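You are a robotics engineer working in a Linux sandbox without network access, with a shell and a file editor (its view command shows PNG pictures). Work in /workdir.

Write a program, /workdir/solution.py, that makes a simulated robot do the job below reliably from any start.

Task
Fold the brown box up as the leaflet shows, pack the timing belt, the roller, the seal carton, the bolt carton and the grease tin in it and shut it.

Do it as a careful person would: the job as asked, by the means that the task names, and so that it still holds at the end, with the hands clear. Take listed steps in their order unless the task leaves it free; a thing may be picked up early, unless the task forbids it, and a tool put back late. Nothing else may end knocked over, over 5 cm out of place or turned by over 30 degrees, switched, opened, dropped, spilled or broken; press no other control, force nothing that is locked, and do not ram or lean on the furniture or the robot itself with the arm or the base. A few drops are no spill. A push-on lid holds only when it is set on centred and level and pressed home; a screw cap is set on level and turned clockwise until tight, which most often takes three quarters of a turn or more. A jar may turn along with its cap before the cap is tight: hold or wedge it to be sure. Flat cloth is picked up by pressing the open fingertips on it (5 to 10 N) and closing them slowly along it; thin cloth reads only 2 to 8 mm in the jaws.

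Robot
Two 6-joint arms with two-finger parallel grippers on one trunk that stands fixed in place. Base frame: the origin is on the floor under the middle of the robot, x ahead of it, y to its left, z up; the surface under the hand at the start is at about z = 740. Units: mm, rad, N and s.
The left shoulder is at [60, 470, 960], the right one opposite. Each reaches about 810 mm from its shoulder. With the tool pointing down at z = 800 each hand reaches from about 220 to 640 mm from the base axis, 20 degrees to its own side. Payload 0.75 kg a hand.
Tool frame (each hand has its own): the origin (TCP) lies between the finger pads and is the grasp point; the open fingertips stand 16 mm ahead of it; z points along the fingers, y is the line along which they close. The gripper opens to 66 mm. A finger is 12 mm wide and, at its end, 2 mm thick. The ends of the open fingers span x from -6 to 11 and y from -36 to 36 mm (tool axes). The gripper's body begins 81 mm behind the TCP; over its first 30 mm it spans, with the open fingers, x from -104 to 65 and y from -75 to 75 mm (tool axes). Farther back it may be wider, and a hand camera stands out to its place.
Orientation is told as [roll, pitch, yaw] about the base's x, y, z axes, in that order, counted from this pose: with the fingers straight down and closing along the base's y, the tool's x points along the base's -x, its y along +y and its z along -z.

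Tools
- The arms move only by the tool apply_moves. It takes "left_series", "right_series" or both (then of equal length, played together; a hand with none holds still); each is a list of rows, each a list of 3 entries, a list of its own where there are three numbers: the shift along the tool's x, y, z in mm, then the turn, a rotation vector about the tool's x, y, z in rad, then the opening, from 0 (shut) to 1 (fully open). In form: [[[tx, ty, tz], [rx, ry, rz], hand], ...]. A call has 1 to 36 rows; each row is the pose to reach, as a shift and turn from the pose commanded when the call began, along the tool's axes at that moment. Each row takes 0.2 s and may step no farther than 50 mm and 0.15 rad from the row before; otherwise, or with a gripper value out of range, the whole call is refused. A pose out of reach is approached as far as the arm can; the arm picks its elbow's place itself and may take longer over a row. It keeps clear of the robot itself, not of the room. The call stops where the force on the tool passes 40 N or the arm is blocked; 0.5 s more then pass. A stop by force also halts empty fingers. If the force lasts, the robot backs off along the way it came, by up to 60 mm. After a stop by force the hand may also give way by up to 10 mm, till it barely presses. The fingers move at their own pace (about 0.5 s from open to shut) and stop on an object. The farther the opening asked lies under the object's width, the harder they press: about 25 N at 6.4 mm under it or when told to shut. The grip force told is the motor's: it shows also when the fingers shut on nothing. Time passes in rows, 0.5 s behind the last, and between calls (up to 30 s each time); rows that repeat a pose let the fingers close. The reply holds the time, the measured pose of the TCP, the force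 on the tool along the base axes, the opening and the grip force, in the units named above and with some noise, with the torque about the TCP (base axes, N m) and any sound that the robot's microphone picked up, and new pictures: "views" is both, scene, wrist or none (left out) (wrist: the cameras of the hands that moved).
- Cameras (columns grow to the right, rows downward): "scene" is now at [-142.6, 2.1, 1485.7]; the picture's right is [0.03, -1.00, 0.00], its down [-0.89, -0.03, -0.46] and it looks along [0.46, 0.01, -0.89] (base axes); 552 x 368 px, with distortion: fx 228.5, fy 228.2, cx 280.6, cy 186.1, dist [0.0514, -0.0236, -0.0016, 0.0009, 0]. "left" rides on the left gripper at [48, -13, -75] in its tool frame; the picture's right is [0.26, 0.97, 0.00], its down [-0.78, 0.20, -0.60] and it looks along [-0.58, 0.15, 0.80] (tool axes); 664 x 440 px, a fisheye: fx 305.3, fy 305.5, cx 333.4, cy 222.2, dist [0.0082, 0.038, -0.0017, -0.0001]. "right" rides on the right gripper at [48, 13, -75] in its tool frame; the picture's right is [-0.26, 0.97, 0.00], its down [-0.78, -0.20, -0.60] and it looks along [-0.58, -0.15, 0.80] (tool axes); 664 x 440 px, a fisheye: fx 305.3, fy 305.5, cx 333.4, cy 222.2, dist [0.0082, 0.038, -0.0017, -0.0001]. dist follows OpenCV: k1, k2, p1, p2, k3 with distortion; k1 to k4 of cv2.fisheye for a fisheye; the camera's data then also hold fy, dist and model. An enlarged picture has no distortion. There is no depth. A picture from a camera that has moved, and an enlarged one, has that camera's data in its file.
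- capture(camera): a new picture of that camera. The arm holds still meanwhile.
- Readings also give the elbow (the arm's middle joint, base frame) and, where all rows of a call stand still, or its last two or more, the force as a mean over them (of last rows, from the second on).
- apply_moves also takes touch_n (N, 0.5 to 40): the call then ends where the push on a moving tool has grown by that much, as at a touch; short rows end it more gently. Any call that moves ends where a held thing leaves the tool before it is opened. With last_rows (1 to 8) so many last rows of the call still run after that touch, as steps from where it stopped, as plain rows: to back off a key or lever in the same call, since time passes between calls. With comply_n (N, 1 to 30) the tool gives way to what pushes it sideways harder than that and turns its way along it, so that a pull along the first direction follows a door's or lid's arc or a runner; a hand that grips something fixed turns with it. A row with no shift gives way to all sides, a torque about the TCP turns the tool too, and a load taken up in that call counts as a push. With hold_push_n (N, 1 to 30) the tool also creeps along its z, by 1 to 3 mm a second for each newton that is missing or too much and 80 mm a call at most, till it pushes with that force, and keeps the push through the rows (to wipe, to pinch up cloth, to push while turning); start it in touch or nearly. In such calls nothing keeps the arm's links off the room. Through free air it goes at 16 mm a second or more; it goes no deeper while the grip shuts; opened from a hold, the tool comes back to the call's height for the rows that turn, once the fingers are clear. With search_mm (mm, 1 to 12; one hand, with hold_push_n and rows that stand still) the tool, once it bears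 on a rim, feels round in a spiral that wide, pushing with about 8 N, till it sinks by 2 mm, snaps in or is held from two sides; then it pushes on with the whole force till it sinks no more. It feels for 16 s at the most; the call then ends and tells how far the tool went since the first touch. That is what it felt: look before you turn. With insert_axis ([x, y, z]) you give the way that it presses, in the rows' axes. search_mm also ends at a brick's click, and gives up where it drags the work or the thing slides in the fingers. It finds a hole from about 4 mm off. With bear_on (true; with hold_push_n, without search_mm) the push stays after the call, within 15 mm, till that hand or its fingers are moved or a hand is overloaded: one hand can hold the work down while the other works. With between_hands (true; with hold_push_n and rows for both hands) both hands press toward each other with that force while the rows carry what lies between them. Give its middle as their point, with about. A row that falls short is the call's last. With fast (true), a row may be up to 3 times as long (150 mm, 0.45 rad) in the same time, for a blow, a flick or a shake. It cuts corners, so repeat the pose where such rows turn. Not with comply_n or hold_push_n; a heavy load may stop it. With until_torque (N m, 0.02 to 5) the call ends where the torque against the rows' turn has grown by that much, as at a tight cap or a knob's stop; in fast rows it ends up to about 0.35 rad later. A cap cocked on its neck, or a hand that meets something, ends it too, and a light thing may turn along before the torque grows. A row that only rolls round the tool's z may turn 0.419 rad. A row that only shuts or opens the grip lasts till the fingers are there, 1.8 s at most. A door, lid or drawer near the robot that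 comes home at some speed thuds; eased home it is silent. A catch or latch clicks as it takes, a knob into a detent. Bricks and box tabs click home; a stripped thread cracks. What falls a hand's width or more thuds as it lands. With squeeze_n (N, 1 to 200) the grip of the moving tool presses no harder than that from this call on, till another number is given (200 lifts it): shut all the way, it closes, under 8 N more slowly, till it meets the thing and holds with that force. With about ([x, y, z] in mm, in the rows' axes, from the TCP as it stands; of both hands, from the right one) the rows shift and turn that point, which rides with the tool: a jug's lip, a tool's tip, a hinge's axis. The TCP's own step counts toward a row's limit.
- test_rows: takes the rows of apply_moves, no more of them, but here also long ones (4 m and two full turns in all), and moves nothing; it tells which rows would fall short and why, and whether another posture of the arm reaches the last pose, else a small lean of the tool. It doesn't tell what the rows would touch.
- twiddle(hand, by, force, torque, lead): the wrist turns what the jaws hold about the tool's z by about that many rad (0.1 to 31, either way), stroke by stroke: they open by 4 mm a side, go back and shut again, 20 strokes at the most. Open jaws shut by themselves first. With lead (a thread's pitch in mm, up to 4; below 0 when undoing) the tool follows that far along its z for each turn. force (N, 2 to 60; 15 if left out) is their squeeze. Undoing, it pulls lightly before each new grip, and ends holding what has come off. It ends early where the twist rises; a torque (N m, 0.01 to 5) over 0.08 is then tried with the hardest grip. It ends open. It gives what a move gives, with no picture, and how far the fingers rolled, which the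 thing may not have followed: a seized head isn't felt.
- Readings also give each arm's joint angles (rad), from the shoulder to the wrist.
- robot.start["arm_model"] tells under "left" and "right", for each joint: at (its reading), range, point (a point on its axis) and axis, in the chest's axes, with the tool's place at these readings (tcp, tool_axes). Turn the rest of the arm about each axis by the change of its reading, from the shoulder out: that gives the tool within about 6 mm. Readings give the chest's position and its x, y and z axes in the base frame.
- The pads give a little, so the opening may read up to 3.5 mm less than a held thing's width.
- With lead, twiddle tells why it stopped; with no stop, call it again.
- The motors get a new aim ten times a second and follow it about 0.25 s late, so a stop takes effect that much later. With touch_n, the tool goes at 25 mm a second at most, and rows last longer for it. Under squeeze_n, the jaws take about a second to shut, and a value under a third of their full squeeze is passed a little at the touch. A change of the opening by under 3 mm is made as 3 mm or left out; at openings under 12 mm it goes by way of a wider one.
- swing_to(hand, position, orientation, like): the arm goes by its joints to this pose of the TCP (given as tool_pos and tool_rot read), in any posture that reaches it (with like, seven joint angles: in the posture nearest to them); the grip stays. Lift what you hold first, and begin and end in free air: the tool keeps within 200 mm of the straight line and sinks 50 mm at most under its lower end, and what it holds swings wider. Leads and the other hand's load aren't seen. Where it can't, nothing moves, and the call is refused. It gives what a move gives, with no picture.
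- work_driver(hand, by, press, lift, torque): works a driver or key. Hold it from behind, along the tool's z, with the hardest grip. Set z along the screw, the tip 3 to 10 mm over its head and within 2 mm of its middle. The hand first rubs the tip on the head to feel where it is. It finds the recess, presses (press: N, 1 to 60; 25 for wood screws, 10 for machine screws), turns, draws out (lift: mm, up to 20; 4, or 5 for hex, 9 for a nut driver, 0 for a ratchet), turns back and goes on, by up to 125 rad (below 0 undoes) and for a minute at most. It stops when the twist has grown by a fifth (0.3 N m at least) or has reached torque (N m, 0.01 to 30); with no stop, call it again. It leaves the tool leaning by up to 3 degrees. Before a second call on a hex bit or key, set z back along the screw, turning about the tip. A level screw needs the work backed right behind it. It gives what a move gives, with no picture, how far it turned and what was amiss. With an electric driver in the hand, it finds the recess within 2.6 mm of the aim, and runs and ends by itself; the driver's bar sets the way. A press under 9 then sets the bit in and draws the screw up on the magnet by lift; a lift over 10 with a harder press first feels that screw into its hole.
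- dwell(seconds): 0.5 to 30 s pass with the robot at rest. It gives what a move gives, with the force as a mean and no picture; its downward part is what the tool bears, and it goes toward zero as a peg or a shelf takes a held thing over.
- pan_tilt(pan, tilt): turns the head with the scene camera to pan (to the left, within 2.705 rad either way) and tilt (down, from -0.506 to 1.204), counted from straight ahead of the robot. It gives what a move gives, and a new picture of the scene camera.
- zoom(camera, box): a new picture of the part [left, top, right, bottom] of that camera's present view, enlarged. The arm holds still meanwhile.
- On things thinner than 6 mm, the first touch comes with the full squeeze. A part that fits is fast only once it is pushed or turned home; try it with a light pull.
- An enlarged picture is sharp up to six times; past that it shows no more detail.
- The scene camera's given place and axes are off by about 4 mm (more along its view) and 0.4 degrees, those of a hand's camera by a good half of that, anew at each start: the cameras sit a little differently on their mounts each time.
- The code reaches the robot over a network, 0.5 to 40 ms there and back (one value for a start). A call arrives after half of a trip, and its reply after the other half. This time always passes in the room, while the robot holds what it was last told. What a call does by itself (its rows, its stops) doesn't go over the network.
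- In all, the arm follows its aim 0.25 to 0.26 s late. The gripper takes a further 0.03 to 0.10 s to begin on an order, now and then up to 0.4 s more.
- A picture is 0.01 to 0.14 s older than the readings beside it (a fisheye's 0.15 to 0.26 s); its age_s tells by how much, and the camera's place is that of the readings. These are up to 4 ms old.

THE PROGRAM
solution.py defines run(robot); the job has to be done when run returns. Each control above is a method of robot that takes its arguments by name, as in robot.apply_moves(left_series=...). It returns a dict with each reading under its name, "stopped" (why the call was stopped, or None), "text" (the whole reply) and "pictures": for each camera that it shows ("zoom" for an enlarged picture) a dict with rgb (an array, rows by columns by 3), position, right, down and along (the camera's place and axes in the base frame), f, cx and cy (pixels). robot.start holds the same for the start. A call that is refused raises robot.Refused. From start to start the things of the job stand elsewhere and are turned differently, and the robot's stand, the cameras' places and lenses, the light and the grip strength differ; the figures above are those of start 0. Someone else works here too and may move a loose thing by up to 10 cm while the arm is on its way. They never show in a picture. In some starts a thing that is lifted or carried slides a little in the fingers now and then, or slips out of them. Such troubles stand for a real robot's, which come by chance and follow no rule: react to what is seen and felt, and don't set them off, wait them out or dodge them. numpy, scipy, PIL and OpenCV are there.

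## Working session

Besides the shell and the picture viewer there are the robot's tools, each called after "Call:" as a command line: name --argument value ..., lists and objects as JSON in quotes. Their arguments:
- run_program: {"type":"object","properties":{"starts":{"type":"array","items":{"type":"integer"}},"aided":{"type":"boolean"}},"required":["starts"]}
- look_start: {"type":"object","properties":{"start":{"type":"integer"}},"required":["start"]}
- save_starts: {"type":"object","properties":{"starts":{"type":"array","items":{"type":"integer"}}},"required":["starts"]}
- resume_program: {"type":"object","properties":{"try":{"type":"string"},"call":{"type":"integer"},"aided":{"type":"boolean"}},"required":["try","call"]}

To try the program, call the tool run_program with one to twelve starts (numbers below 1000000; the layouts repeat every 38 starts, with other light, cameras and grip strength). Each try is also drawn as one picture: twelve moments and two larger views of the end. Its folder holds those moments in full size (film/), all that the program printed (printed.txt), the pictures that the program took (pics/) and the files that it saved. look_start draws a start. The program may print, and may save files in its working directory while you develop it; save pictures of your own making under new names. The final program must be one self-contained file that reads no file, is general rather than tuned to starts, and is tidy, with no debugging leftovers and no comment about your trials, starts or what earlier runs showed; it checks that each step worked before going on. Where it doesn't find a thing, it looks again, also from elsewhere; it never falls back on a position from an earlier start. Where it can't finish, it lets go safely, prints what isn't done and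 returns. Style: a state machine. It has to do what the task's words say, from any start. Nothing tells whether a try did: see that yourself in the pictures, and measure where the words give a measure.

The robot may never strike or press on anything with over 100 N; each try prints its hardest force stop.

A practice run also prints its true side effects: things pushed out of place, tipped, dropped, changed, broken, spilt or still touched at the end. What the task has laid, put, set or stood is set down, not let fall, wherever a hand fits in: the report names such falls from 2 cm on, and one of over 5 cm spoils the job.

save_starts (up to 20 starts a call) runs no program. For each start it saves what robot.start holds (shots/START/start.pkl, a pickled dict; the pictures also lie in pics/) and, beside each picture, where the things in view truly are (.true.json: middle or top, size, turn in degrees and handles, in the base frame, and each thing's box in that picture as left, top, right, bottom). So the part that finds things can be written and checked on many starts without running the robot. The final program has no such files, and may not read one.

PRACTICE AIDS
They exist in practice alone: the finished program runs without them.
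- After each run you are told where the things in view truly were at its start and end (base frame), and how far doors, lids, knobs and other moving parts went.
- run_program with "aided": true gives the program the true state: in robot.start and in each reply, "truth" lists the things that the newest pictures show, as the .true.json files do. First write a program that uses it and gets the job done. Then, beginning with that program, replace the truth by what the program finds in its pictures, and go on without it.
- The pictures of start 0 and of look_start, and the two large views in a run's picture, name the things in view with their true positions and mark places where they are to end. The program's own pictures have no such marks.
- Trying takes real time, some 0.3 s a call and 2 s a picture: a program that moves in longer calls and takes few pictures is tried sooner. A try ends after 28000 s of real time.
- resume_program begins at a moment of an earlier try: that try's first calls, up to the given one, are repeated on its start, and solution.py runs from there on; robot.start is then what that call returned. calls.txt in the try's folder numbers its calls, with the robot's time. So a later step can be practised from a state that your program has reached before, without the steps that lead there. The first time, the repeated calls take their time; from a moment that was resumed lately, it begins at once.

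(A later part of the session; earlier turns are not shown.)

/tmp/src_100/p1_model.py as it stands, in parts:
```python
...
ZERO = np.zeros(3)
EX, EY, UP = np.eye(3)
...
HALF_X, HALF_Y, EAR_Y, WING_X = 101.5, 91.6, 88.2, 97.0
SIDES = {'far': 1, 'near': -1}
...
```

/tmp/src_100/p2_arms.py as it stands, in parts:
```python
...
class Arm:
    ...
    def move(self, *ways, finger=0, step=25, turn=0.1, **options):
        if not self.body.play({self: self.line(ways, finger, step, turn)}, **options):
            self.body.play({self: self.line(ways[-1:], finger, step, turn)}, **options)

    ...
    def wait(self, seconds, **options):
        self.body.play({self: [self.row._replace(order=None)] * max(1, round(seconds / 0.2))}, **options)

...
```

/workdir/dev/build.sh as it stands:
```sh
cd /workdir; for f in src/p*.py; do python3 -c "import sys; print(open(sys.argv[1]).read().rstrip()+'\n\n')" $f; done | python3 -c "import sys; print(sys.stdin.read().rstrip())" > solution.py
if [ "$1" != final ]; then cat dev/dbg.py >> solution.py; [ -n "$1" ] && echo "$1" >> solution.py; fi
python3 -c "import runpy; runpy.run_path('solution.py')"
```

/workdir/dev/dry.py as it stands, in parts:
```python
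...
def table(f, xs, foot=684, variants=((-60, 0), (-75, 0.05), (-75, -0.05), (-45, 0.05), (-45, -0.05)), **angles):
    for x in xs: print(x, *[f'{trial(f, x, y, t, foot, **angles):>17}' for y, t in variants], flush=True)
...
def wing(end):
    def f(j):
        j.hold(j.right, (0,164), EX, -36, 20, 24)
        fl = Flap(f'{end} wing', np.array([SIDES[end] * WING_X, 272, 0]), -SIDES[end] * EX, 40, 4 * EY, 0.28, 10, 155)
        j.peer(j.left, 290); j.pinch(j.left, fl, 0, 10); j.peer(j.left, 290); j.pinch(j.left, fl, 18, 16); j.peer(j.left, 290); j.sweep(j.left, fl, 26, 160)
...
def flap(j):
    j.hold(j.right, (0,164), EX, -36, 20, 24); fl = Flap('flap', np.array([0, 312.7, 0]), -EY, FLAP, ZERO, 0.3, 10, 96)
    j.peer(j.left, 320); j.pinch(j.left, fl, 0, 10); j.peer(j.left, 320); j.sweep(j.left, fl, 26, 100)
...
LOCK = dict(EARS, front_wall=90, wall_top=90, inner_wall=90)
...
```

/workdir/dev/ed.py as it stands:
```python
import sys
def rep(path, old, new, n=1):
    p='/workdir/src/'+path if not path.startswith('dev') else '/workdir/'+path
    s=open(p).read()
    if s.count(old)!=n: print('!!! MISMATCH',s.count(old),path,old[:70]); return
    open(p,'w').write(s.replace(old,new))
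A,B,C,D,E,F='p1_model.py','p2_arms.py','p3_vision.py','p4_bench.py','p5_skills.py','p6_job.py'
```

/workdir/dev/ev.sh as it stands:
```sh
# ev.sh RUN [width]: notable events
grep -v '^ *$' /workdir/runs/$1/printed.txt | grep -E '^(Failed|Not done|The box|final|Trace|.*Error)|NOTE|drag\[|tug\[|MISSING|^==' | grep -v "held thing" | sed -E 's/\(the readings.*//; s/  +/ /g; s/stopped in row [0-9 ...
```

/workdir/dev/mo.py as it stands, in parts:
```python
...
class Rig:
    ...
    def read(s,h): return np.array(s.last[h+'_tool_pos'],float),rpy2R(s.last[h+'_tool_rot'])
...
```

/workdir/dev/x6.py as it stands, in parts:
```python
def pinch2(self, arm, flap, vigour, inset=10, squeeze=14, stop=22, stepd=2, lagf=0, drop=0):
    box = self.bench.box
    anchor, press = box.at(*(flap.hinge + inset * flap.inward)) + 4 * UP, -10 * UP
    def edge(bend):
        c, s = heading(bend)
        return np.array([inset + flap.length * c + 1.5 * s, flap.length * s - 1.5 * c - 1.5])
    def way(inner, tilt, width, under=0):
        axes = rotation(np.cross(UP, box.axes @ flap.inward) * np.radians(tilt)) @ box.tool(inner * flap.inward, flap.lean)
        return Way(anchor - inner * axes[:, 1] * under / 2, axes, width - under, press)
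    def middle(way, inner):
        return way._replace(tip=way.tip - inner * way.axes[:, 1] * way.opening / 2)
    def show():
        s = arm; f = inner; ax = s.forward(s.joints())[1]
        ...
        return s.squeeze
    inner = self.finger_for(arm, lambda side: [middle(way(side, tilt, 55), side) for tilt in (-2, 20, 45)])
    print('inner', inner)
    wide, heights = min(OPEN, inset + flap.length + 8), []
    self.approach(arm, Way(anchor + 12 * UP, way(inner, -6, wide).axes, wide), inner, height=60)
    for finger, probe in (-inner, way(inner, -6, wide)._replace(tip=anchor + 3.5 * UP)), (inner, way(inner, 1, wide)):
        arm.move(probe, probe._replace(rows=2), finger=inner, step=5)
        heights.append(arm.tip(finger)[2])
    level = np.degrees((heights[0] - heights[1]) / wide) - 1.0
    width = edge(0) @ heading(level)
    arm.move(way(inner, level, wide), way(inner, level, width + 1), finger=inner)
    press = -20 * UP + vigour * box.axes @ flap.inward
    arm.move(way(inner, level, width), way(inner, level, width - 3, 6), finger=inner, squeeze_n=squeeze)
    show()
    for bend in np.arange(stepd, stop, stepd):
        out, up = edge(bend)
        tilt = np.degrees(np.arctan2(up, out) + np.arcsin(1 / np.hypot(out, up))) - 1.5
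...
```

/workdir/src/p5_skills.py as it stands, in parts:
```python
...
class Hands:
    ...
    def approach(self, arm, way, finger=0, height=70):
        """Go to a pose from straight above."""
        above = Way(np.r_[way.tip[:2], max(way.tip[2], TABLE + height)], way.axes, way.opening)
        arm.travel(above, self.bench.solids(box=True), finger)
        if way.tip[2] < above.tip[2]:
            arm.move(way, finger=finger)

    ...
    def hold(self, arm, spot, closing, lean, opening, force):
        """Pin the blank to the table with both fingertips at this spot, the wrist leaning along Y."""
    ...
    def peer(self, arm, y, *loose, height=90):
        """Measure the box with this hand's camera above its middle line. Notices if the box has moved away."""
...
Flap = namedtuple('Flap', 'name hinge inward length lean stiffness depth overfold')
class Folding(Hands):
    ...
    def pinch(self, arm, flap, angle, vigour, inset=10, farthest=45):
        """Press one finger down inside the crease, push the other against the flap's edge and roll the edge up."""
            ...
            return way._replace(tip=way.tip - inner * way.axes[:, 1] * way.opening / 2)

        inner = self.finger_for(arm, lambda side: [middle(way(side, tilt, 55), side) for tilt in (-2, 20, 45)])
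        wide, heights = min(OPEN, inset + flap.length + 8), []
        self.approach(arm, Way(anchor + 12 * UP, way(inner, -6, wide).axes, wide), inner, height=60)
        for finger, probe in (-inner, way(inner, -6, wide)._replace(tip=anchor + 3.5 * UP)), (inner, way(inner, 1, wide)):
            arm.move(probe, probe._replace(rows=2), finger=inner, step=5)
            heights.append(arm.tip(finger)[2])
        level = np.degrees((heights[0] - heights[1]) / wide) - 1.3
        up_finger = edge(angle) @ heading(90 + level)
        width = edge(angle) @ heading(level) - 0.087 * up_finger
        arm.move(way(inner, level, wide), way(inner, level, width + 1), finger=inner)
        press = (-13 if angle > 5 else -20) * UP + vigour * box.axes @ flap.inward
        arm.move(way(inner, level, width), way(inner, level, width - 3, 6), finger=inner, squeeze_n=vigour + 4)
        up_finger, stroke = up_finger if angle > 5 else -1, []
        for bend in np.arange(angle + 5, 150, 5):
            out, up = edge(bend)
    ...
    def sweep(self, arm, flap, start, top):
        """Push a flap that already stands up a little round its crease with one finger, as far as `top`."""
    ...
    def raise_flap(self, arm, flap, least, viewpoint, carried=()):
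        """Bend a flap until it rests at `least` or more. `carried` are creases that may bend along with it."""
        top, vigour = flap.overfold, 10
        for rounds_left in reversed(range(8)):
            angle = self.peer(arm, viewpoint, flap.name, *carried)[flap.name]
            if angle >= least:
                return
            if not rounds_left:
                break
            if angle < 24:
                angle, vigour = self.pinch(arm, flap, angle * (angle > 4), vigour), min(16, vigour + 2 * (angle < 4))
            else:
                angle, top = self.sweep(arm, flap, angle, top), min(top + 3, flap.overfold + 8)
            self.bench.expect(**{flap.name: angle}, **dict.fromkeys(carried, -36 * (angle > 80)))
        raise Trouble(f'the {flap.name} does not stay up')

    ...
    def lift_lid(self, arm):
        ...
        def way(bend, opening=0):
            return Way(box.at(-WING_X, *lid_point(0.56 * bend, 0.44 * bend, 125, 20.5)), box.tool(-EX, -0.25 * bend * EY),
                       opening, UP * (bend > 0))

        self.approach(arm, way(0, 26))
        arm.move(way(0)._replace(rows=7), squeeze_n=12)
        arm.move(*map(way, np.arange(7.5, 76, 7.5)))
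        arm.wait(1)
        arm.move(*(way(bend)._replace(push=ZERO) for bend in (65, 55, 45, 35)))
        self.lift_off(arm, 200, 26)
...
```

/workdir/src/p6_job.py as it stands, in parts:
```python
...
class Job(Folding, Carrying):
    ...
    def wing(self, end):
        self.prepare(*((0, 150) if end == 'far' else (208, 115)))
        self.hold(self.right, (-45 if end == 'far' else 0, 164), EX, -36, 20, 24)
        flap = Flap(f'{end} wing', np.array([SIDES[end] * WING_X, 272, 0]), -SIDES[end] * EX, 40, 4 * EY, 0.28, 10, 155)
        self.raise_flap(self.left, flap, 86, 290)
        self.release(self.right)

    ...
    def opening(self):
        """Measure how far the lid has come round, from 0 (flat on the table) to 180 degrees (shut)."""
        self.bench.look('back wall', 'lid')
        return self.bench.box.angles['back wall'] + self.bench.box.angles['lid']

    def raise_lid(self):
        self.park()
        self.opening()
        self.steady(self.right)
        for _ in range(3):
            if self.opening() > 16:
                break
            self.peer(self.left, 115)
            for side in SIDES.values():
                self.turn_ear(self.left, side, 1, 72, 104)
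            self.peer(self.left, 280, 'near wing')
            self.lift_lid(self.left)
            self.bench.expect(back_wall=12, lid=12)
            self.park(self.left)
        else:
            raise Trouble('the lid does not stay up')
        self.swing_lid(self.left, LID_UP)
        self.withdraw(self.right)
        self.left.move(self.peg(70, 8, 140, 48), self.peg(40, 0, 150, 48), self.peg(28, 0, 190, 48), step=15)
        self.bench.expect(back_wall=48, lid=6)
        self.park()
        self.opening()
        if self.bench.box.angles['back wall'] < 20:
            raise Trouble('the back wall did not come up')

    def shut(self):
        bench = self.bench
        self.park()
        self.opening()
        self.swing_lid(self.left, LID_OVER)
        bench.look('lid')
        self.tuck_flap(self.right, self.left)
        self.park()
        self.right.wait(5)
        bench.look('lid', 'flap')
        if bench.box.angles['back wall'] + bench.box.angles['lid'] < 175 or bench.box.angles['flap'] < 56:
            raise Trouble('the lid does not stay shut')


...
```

```bash
cd /workdir && cat runs/113_start14/printed.txt | cut -c1-220 | grep -v "^ *$" | head -70
```

```text
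restored /workdir/runs/104_start14/st_964.5_347.pkl 964.5
  look0[531] s q=0.99 at [411.1 -50.5   2.8] err [ 1.7 -2.5  1.3]
  drag[538] [399.5 -60.    0. ]
  look1[541] s q=0.99 at [404.7 -59.    0.6] err [-1.9 -4.6 -0.9]
VARIANT 4 {'vigour': 10, 'stop': 21}
  look2[549] l q=0.99 at [405.4 -57.8   0.5] err [-1.6 -4.4 -0.9] nw=1/0
inner -1
    556 in [-86.3 269.9   2.8] out [-136.   268.8    0.5] tilt -2.6 lean 4.1 F [-15.   4.  20.] w 49.8 g 16 a 0.5 dz 0.2
    558 in [-86.2 269.8   2.8] out [-135.9  268.9    1.4] tilt -1.6 lean 4.3 F [-14.   3.  19.] w 49.8 g 15 a 1.8 dz 0.2
    560 in [-86.3 269.5   2.7] out [-136.1  268.6    2.7] tilt -0.1 lean 4.4 F [-13.   2.  20.] w 49.8 g 15 a 3.9 dz -0.1
    562 in [-86.1 269.7   2.9] out [-135.9  268.8    4.3] tilt 1.6 lean 4.1 F [-14.   2.  20.] w 49.8 g 15 a 5.9 dz 0.2
    564 in [-86.  269.6   2.8] out [-135.7  268.7    5.7] tilt 3.3 lean 4.1 F [-14.   3.  20.] w 49.8 g 15 a 8.2 dz -0.0
    566 in [-86.2 269.7   3.2] out [-135.4  268.8    7.2] tilt 4.6 lean 4.3 F [-14.   2.  18.] w 49.4 g 14 a 9.8 dz 0.3
    568 in [-86.2 269.3   3.1] out [-135.3  268.4    8.6] tilt 6.4 lean 4.2 F [-13.   1.  16.] w 49.4 g 13 a 12.1 dz 0.2
    570 in [-86.1 269.6   3.1] out [-135.   268.8   10.1] tilt 8.2 lean 4.2 F [-14.   3.  20.] w 49.4 g 13 a 12.4 dz 1.5
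    572 in [-86.2 269.6   3.3] out [-134.5  268.8   11.4] tilt 9.5 lean 4.3 F [-13.   3.  20.] w 49.0 g 13 a 14.3 dz 1.5
    574 in [-86.  269.5   3.6] out [-124.1  268.7   11. ] tilt 11.0 lean 4.5 F [-8. -0. 13.] w 38.8 g 0 a 0.4 dz 10.7
VARIANT 4 {'vigour': 5, 'squeeze': 8, 'stop': 21}
  look3[579] l q=0.99 at [405.5 -58.    0.2] err [-1.7 -4.6 -0.9] nw=0/1
inner -1
    586 in [-86.2 268.4   3.2] out [-136.7  267.5    0.6] tilt -2.9 lean 4.2 F [-7.  1. 14.] w 50.5 g 7 a 0.2 dz 0.5
    588 in [-86.  268.3   3. ] out [-136.5  267.4    1.6] tilt -1.6 lean 4.4 F [-10.   2.  20.] w 50.5 g 7 a 1.8 dz 0.4
    590 in [-86.  268.5   2.9] out [-136.5  267.7    2.8] tilt -0.2 lean 4.0 F [-10.   3.  21.] w 50.5 g 6 a 3.5 dz 0.3
    592 in [-85.8 268.4   3. ] out [-136.2  267.6    4.4] tilt 1.6 lean 4.3 F [-10.   2.  19.] w 50.5 g 6 a 5.9 dz 0.3
    594 in [-85.6 268.4   3.2] out [-135.7  267.6    5.9] tilt 3.1 lean 4.4 F [-9.  4. 22.] w 50.2 g 6 a 7.8 dz 0.4
    596 in [-85.9 268.3   3.1] out [-135.9  267.4    7.2] tilt 4.7 lean 4.4 F [-10.   2.  20.] w 50.2 g 5 a 9.7 dz 0.5
    598 in [-85.8 268.3   3.1] out [-135.7  267.6    8.6] tilt 6.2 lean 4.5 F [-10.   2.  21.] w 50.2 g 5 a 11.2 dz 0.8
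    600 in [-85.8 268.4   3. ] out [-135.5  267.6   10.1] tilt 8.0 lean 4.4 F [-10.   3.  21.] w 50.2 g 4 a 13.1 dz 0.9
    602 in [-85.7 268.5   3.1] out [-127.   267.7   10. ] tilt 9.4 lean 4.4 F [-5.  0. 16.] w 41.8 g 0 a 0.6 dz 9.6
VARIANT 10 {'vigour': 10, 'stop': 21}
  look4[607] l q=0.99 at [405.8 -58.2   0.2] err [-1.4 -4.8 -1. ] nw=1/1
inner -1
    614 in [-85.9 267.9   3.3] out [-136.7  267.4    1.1] tilt -2.5 lean 10.2 F [-15.  -2.  16.] w 50.9 g 16 a 0.6 dz 0.7
    616 in [-85.9 268.    3.3] out [-136.4  267.5    1.8] tilt -1.7 lean 10.4 F [-13.   1.  18.] w 50.5 g 15 a 1.7 dz 0.6
    618 in [-85.7 268.    3.2] out [-136.2  267.5    3.3] tilt 0.1 lean 10.4 F [-14.   2.  20.] w 50.5 g 15 a 3.9 dz 0.5
    620 in [-85.6 267.9   3.4] out [-136.1  267.4    4.7] tilt 1.4 lean 10.4 F [-13.   1.  20.] w 50.5 g 15 a 5.8 dz 0.7
    622 in [-85.5 267.5   3.4] out [-135.9  267.1    6.1] tilt 3.1 lean 10.6 F [-14.   1.  20.] w 50.5 g 15 a 7.9 dz 0.6
    624 in [-85.6 267.9   3.6] out [-135.7  267.4    7.6] tilt 4.6 lean 10.4 F [-13.   1.  20.] w 50.2 g 14 a 9.9 dz 0.7
    626 in [-85.6 267.8   3.5] out [-135.5  267.3    9.1] tilt 6.4 lean 10.2 F [-15.   4.  24.] w 50.2 g 14 a 12.1 dz 0.7
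    628 in [-85.3 267.8   3.6] out [-135.   267.4   10.6] tilt 8.0 lean 10.5 F [-14.   3.  23.] w 50.2 g 14 a 14.3 dz 0.7
    630 in [-85.2 267.8   3.6] out [-134.7  267.3   11.9] tilt 9.5 lean 10.3 F [-13.   2.  20.] w 50.2 g 13 a 16.3 dz 0.6
    632 in [-85.4 267.8   3.6] out [-134.3  267.4   13.3] tilt 11.3 lean 10.3 F [-13.   2.  21.] w 49.8 g 12 a 18.5 dz 0.6
    634 in [-85.3 267.6   3.7] out [-133.9  267.2   14.5] tilt 12.6 lean 10.2 F [-12.   0.  20.] w 49.8 g 12 a 20.2 dz 0.6
VARIANT -4 {'vigour': 10, 'stop': 21}
  look5[639] l q=1.00 at [405.8 -58.3   0. ] err [-1.6 -4.7 -0.9] nw=4/4
inner -1
    646 in [-85.8 268.4   3. ] out [-135.9  267.4    0.4] tilt -3.0 lean -3.7 F [-13.   1.  16.] w 50.2 g 11 a 3.7 dz -2.2
    648 in [-85.7 268.4   3. ] out [-135.5  267.4    1.3] tilt -1.9 lean -3.7 F [-13.   3.  24.] w 49.8 g 14 a 5.1 dz -2.2
    650 in [-85.9 268.3   2.9] out [-135.7  267.3    2.9] tilt -0.0 lean -3.8 F [-12.   2.  19.] w 49.8 g 14 a 7.6 dz -2.4
    652 in [-85.6 268.4   3.2] out [-135.4  267.4    4.7] tilt 1.7 lean -3.9 F [-14.   3.  20.] w 49.8 g 14 a 9.8 dz -2.2
    654 in [-85.7 268.3   3.1] out [-135.1  267.4    5.6] tilt 3.0 lean -3.7 F [-14.   3.  20.] w 49.4 g 14 a 11.3 dz -2.2
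    656 in [-85.8 268.1   3. ] out [-135.   267.2    7. ] tilt 4.6 lean -3.6 F [-13.   3.  21.] w 49.4 g 13 a 13.5 dz -2.4
    658 in [-85.8 268.3   3. ] out [-134.8  267.4    8.6] tilt 6.6 lean -3.6 F [-15.   3.  22.] w 49.4 g 13 a 15.9 dz -2.4
    660 in [-85.7 268.3   3. ] out [-134.2  267.4    9.8] tilt 8.0 lean -3.7 F [-13.   2.  20.] w 49.0 g 12 a 17.9 dz -2.5
    662 in [-85.7 268.3   3. ] out [-134.   267.4   11.2] tilt 9.7 lean -3.5 F [-14.   3.  20.] w 49.0 g 12 a 20.0 dz -2.6
    664 in [-85.9 268.2   3.1] out [-133.5  267.3   12.6] tilt 11.3 lean -3.7 F [-15.   4.  22.] w 48.6 g 11 a 22.0 dz -2.5
    666 in [-85.6 268.1   3.2] out [-132.9  267.1   14.2] tilt 13.1 lean -3.8 F [-15.   2.  22.] w 48.6 g 15 a 24.4 dz -2.4
final wt=92 iw=88 fs=90 fbe=88 fwg=87 ns=90 nbe=89 nw=7
```

```bash
cd /workdir && python3 - <<'EOF'
exec(open('/workdir/dev/ed.py').read())
rep(E, "/ wide) - 1.3", "/ wide) - 1")
rep(E, """        top, vigour = flap.overfold, 10
        for rounds_left in reversed(range(8)):""", """        top, slips = flap.overfold, 0
        for rounds_left in reversed(range(8)):""")
rep(E, """            if angle < 24:
                angle, vigour = self.pinch(arm, flap, angle * (angle > 4), vigour), min(16, vigour + 2 * (angle < 4))
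            else:""", """            if angle < 4:
                lean, vigour = ((1, 10), (1.5, 13), (0, 13))[slips % 3]
                angle, slips = self.pinch(arm, flap._replace(lean=lean * flap.lean), 0, vigour), slips + 1
            elif angle < 24:
                angle = self.pinch(arm, flap, angle, 10)
            else:""")
rep(F, "40, 4 * EY, 0.28, 10, 155)", "40, 10 * EY, 0.28, 10, 158)")
rep(F, "self.raise_flap(self.left, flap, 86, 290)", "self.raise_flap(self.left, flap, 88, 290)")
rep(F, "if self.opening() > 16:", "if self.opening() > 12:")
rep(F, "bench.box.angles['flap'] < 56", "bench.box.angles['flap'] < 42")
rep(E, """        box = self.bench.box

        def way(bend, opening=0):""", """        box = self.bench.box
        start = box.angles['back wall'] + box.angles['lid']

        def way(bend, opening=0):""")
rep(E, """opening, UP * (bend > 0))

        self.approach(arm, way(0, 26))
        arm.move(way(0)._replace(rows=7), squeeze_n=12)
        arm.move(*map(way, np.arange(7.5, 76, 7.5)))
        arm.wait(1)
        arm.move(*(way(bend)._replace(push=ZERO) for bend in (65, 55, 45, 35)))""", """opening, UP * (bend > start))

        self.approach(arm, way(start, 26))
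        arm.move(way(start)._replace(rows=7), squeeze_n=12)
        arm.move(*map(way, np.linspace(start, 82, 12)[1:]))
        arm.wait(1)
        arm.move(*(way(bend)._replace(push=ZERO) for bend in (70, 58, 47, 37)))""")
EOF
cat dev/dry.py | head -80; grep -n "fwg=\|nw=" runs/104_start*/printed.txt | grep " l q" | sed 's/at .*\] //' | awk -F: '{print $1, $3}' | sed 's/runs.104_//; s/.printed.txt//' | awk '{s[$1]=s[$1]" "$NF} END{for(k in s) print k, s[k]}'
```

```text
exec(open('/workdir/dev/h.py').read())
import copy
STAT = {}
def _play(s, plans, **o):
    for arm, rows in plans.items():
        sol = JOB.bench.solids()
        for r in rows[::2] + rows[-1:]:
            q = r.joints
            lim = min(*(q - JOINT_LOW), *(JOINT_HIGH - q)); c = arm.clearance(q, r.opening, sol)
            STAT['lim'] = min(STAT.get('lim', 9), lim); STAT['clear'] = min(STAT.get('clear', 999), c)
            if r.order is not None: STAT['olim'] = min(STAT.get('olim', 9), min(*(r.order - JOINT_LOW), *(JOINT_HIGH - r.order)))
        arm.row = rows[-1]
    return True
Body.play = _play
Arm.joints = lambda s: s.row.joints if hasattr(s, 'row') else np.zeros(6)
Arm.width = property(lambda s: getattr(s, 'forced', None) or (s.row.opening if hasattr(s, 'row') else 66))
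Arm.force = property(lambda s: -s.row.push * 1.6)
Bench.look = lambda s, *a, **k: None
def fresh(x, y, turn, foot=684, middle=50, **angles):
    global JOB
    JOB = job = job_of(sorted(glob.glob('/workdir/runs/100_start12/st_*.pkl'), key=lambda f: float(f.split('st_')[1].split('_')[0]))[2])
    b = job.bench; b.items = {}; b.leaflet = np.array([foot, middle])
    b.furniture = [*OWN_BODY, block((0, -215, 0), (60, 215, 310), pitch(np.radians(26)), np.array([foot, middle, TABLE])),
        block((foot + 40, middle - 215, TABLE), (foot + 300, middle + 215, TABLE + 80)), block((foot + 260, -1500, 0), (1500, 1500, 2000)), block((0, -1500, 0), (1500, -620, 970))]
    b.box = Box(x, y, turn); b.expect(**angles); STAT.clear()
    return job
def trial(f, *a, **k):
    job = fresh(*a, **k)
    try: f(job)
    except Trouble as t:
        import traceback
        return 'X:' + '/'.join(fr.name for fr in traceback.extract_tb(t.__traceback__)[2:4])[:14]
    return f"{STAT['lim']:.2f},{STAT['clear']:.0f}"
def side(end):
    def f(j):
        j.hold(j.left, (0,55), EX, 40, OPEN, 26); fl = j.side_flap(end)
        j.peer(j.right, -80); j.pinch(j.right, fl, 0, 10); j.peer(j.right, -80); j.pinch(j.right, fl, 18, 16); j.peer(j.right, -80); j.sweep(j.right, fl, 26, 158)
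    return f
def table(f, xs, foot=684, variants=((-60, 0), (-75, 0.05), (-75, -0.05), (-45, 0.05), (-45, -0.05)), **angles):
    for x in xs: print(x, *[f'{trial(f, x, y, t, foot, **angles):>17}' for y, t in variants], flush=True)
def ear(end, row):
    def f(j):
        arm, y = (j.right, -1) if row == 'front' else (j.left, 1)
        if row == 'front': j.hold(j.left, (0,55), EX, 40, OPEN, 26)
        else: j.hold(j.right, (0,-20), -EX, -25, 30, 26)
        j.peer(arm, 115 * y); j.turn_ear(arm, SIDES[end], y, 0, 152 + 3 * y)
    return f
def inner(j):
    flap = Flap('inner wall', np.array([-15, -143, 0]), EY, 49.3, ZERO, 0, 0, 0)
    j.peer(j.right, -160); j.pinch(j.right, flap, 0, 5, inset=9, farthest=40)
def front(j):
    j.hold(j.left, (0,45), EX, 40, 8, 26); j.peer(j.right, -110)
    for end in SIDES: j.peer(j.right, -80); j.sweep(j.right, j.side_flap(end), 84, 96)
    j.peer(j.right, -140); j.roll_front(j.right, 45); j.bench.expect(**dict.fromkeys(LOCKED, 90)); j.squeeze_front(j.right, 45); j.peer(j.right, -110); j.press_front(j.right)
def front2(j):
    j.hold(j.left, (0,45), EX, 40, 8, 26); j.peer(j.right, -110)
    j.peer(j.right, -140); j.roll_front(j.right, 45); j.bench.expect(**dict.fromkeys(LOCKED, 90)); j.squeeze_front(j.right, 45); j.peer(j.right, -110); j.press_front(j.right)
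def wing(end):
    def f(j):
        j.hold(j.right, (0,164), EX, -36, 20, 24)
        fl = Flap(f'{end} wing', np.array([SIDES[end] * WING_X, 272, 0]), -SIDES[end] * EX, 40, 4 * EY, 0.28, 10, 155)
        j.peer(j.left, 290); j.pinch(j.left, fl, 0, 10); j.peer(j.left, 290); j.pinch(j.left, fl, 18, 16); j.peer(j.left, 290); j.sweep(j.left, fl, 26, 160)
    return f
def flap(j):
    j.hold(j.right, (0,164), EX, -36, 20, 24); fl = Flap('flap', np.array([0, 312.7, 0]), -EY, FLAP, ZERO, 0.3, 10, 96)
    j.peer(j.left, 320); j.pinch(j.left, fl, 0, 10); j.peer(j.left, 320); j.sweep(j.left, fl, 26, 100)
SID = dict(far_side=88, near_side=88); EARS = dict(SID, far_front_ear=80, near_front_ear=80, far_back_ear=80, near_back_ear=80)
LOCK = dict(EARS, front_wall=90, wall_top=90, inner_wall=90)
def hold_at(j, arm, x, y, closing, lean, opening):
    box = j.bench.box; way = Way(box.at(x, y, 4 + 5 * abs(np.sin(np.radians(lean)))), box.tool(closing, lean * EY), opening)
    j.approach(arm, way); STAT['box'] = Solids([TABLE_TOP, *box.solids()]).distance(arm.spheres()[10:])
start2  fwg=1/0 fwg=21/20 fwg=35/31 fwg=90/89 nw=0/0 nw=22/22 nw=47/47 nw=90/90 nw=90/90
start18  fwg=-2/0 fwg=11/14 fwg=22/27 fwg=35/42 fwg=90/86 nw=5/1 nw=27/24 nw=88/89 nw=87/89 nw=81/84 nw=82/89 nw=84/86
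start3  fwg=1/0 fwg=13/13 fwg=25/25 fwg=88/87 nw=-1/1 nw=20/21 nw=20/20 nw=32/32 nw=91/89 nw=91/89
start6  nbe=88/79 nbe=88/79 nbe=88/79 nbe=88/79 nbe=88/79 nw=-0/1 nw=5/5 nw=23/23 nw=23/23 nw=23/23 nw=23/23 nw=34/34 nw=91/90 nw=91/90
start12  fwg=1/0 fwg=23/21 fwg=30/32 fwg=85/85 fwg=94/92 nw=-0/0 nw=13/12 nw=29/28 nw=92/90 nw=91/90
start14  fwg=1/0 fwg=13/11 fwg=25/24 fwg=88/87 nw=1/0 nw=0/1 nw=1/0 nw=0/0 nw=-0/0 nw=0/0 nw=1/1 nw=2/2 nw=3/2 nw=7/7 nw=25/24 nw=92/90 nw=90/90
```

```bash
cd /workdir && sh dev/build.sh && cat > /tmp/t1.py <<'EOF'
exec(open('/workdir/dev/dry.py').read())
def wing(end, lean):
    def f(j):
        j.hold(j.right, (-45 if end == 'far' else 0,164), EX, -36, 20, 24)
        fl = Flap(f'{end} wing', np.array([SIDES[end] * WING_X, 272, 0]), -SIDES[end] * EX, 40, lean * EY, 0.28, 10, 158)
        j.peer(j.left, 290); j.pinch(j.left, fl, 0, 10); j.peer(j.left, 290); j.pinch(j.left, fl, 18, 10); j.peer(j.left, 290); j.sweep(j.left, fl, 26, 164)
    return f
V = ((-60, 0), (-72, 0.04), (-72, -0.04), (-50, 0.04), (-50, -0.04))
for lean in (4, 10, 15):
    print('lean', lean, 'near'); table(wing('near', lean), (393, 406), variants=V, **LOCK)
    print('far'); table(wing('far', lean), (370, 406), variants=V, **LOCK)
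print('525'); table(wing('far', 10), (367, 375), foot=525, variants=V, **LOCK); table(wing('far', 4), (367, 375), foot=525, variants=V, **LOCK)
EOF
python3 /tmp/t1.py 2>&1 | grep -v "^  "
```

```text
lean 4 near
393           0.15,13            0.19,6           0.19,23            0.12,6           0.12,22
406           0.12,22           0.16,15           0.16,22           0.09,15           0.08,22
far
370           0.28,12           0.32,12           0.28,12           0.26,12           0.25,12
406           0.22,12           0.26,12           0.20,12           0.20,12           0.18,12
lean 10 near
393           0.15,12            0.19,5           0.19,22            0.12,5           0.12,22
406           0.12,22           0.16,13           0.16,22           0.09,13           0.08,22
far
370  X:pinch/finger_f           0.20,18  X:pinch/finger_f  X:pinch/finger_f  X:pinch/finger_f
406  X:pinch/finger_f           0.18,18  X:pinch/finger_f  X:pinch/finger_f  X:pinch/finger_f
lean 15 near
393           0.15,13            0.17,5           0.19,21            0.12,5           0.12,21
406           0.12,22           0.16,14           0.16,22           0.09,14           0.08,22
far
370  X:pinch/finger_f  X:pinch/finger_f  X:pinch/finger_f  X:pinch/finger_f  X:pinch/finger_f
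406  X:pinch/finger_f  X:pinch/finger_f  X:pinch/finger_f  X:pinch/finger_f  X:pinch/finger_f
525
367  X:pinch/finger_f            0.20,9  X:pinch/finger_f  X:pinch/finger_f  X:pinch/finger_f
375  X:pinch/finger_f            0.19,2  X:pinch/finger_f  X:pinch/finger_f  X:pinch/finger_f
367           0.29,-1            0.32,9          0.28,-11            0.27,9          0.25,-11
375           0.28,-8            0.31,2          0.28,-18            0.26,2          0.24,-18
```

```bash
cd /workdir && python3 - <<'EOF'
exec(open('/workdir/dev/ed.py').read())
rep(F, """        flap = Flap(f'{end} wing', np.array([SIDES[end] * WING_X, 272, 0]), -SIDES[end] * EX, 40, 10 * EY, 0.28, 10, 158)
""", """        lean = EY * (4 if end == 'far' else 10)
        flap = Flap(f'{end} wing', np.array([SIDES[end] * WING_X, 272, 0]), -SIDES[end] * EX, 40, lean, 0.28, 10, 158)
""")
EOF
sh dev/build.sh "MAX_FAIL=9"; sh dev/ev.sh 104_start18 170 | head -120
```

```text
== raise the far side @57 t=105:
 spot r timing belt MISSING ([462.0, -467.0, 753.0], 0)
Failed to raise the far side: the timing belt is not where it was.
== raise the far side @64 t=118:
 spot r timing belt MISSING ([462.0, -467.0, 753.0], 0)
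Failed to raise the far side: the grease tin is not in the fingers.
== raise the far side @110 t=191:
 spot s roller MISSING ([298.0, -490.0, 753.0], 0)
 drag[153] [366. -60. 0.]
== raise the near side @208 t=350:
 drag[217] [399. -60. 0.1]
== fold the near back ear in @261 t=455:
 drag[270] [387. -60. 0.]
 drag[280] [387. -60. 0.]
 drag[290] [387. -60. 0.]
 drag[300] [387. -60. 0.]
 drag[310] [387. -60. 0.]
 drag[320] [387. -60. 0.]
 drag[332] [387. -60. 0.]
== fold the near front ear in @362 t=707:
 drag[371] [387. -60. 0.]
 drag[382] [387. -60. 0.]
== fold the far back ear in @412 t=819:
 drag[422] [371. -60. 0.]
== fold the far front ear in @453 t=907:
 NOTE[471] (left hand): the force on the tool passed its limit at 40 N turn_ear:1348 ear:1887
Failed to fold the far front ear in: a move was stopped: (left hand): the force on the tool passed its limit at 40 N 
== fold the far front ear in @476 t=964:
 drag[484] [371. -60. 0.]
== lock the front wall @543 t=1103:
 drag[552] [359. -60. 0.]
 NOTE[603] heard: click, click squeeze_front:1409 front:1925
 NOTE[603] (right hand): the force on the tool passed its limit at 41 N squeeze_front:1409 front:1925
Failed to lock the front wall: a move was stopped: (right hand): the force on the tool passed its limit at 41 N 
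== raise the near wing @706 t=1391:
 drag[715] [399.5 -60. 0. ]
== slide the box between the hands @804 t=1586:
 drag[831] [370. -15. 0.]
== raise the lid @947 t=1816:
Failed to raise the lid: the lid does not stay up.
== shut the box @1083 t=2059:
Failed to shut the box: the lid does not stay shut.
== shut the box @1114 t=2122:
Failed to shut the box: the box does not look as expected.
== shut the box @1124 t=2144:
Failed to shut the box: a pose is out of the right hand's reach.
== shut the box @1134 t=2167:
Failed to shut the box: a pose is out of the right hand's reach.
== shut the box @1144 t=2190:
Not done: shut the box.
final l=20 flap=59 nw=88
```

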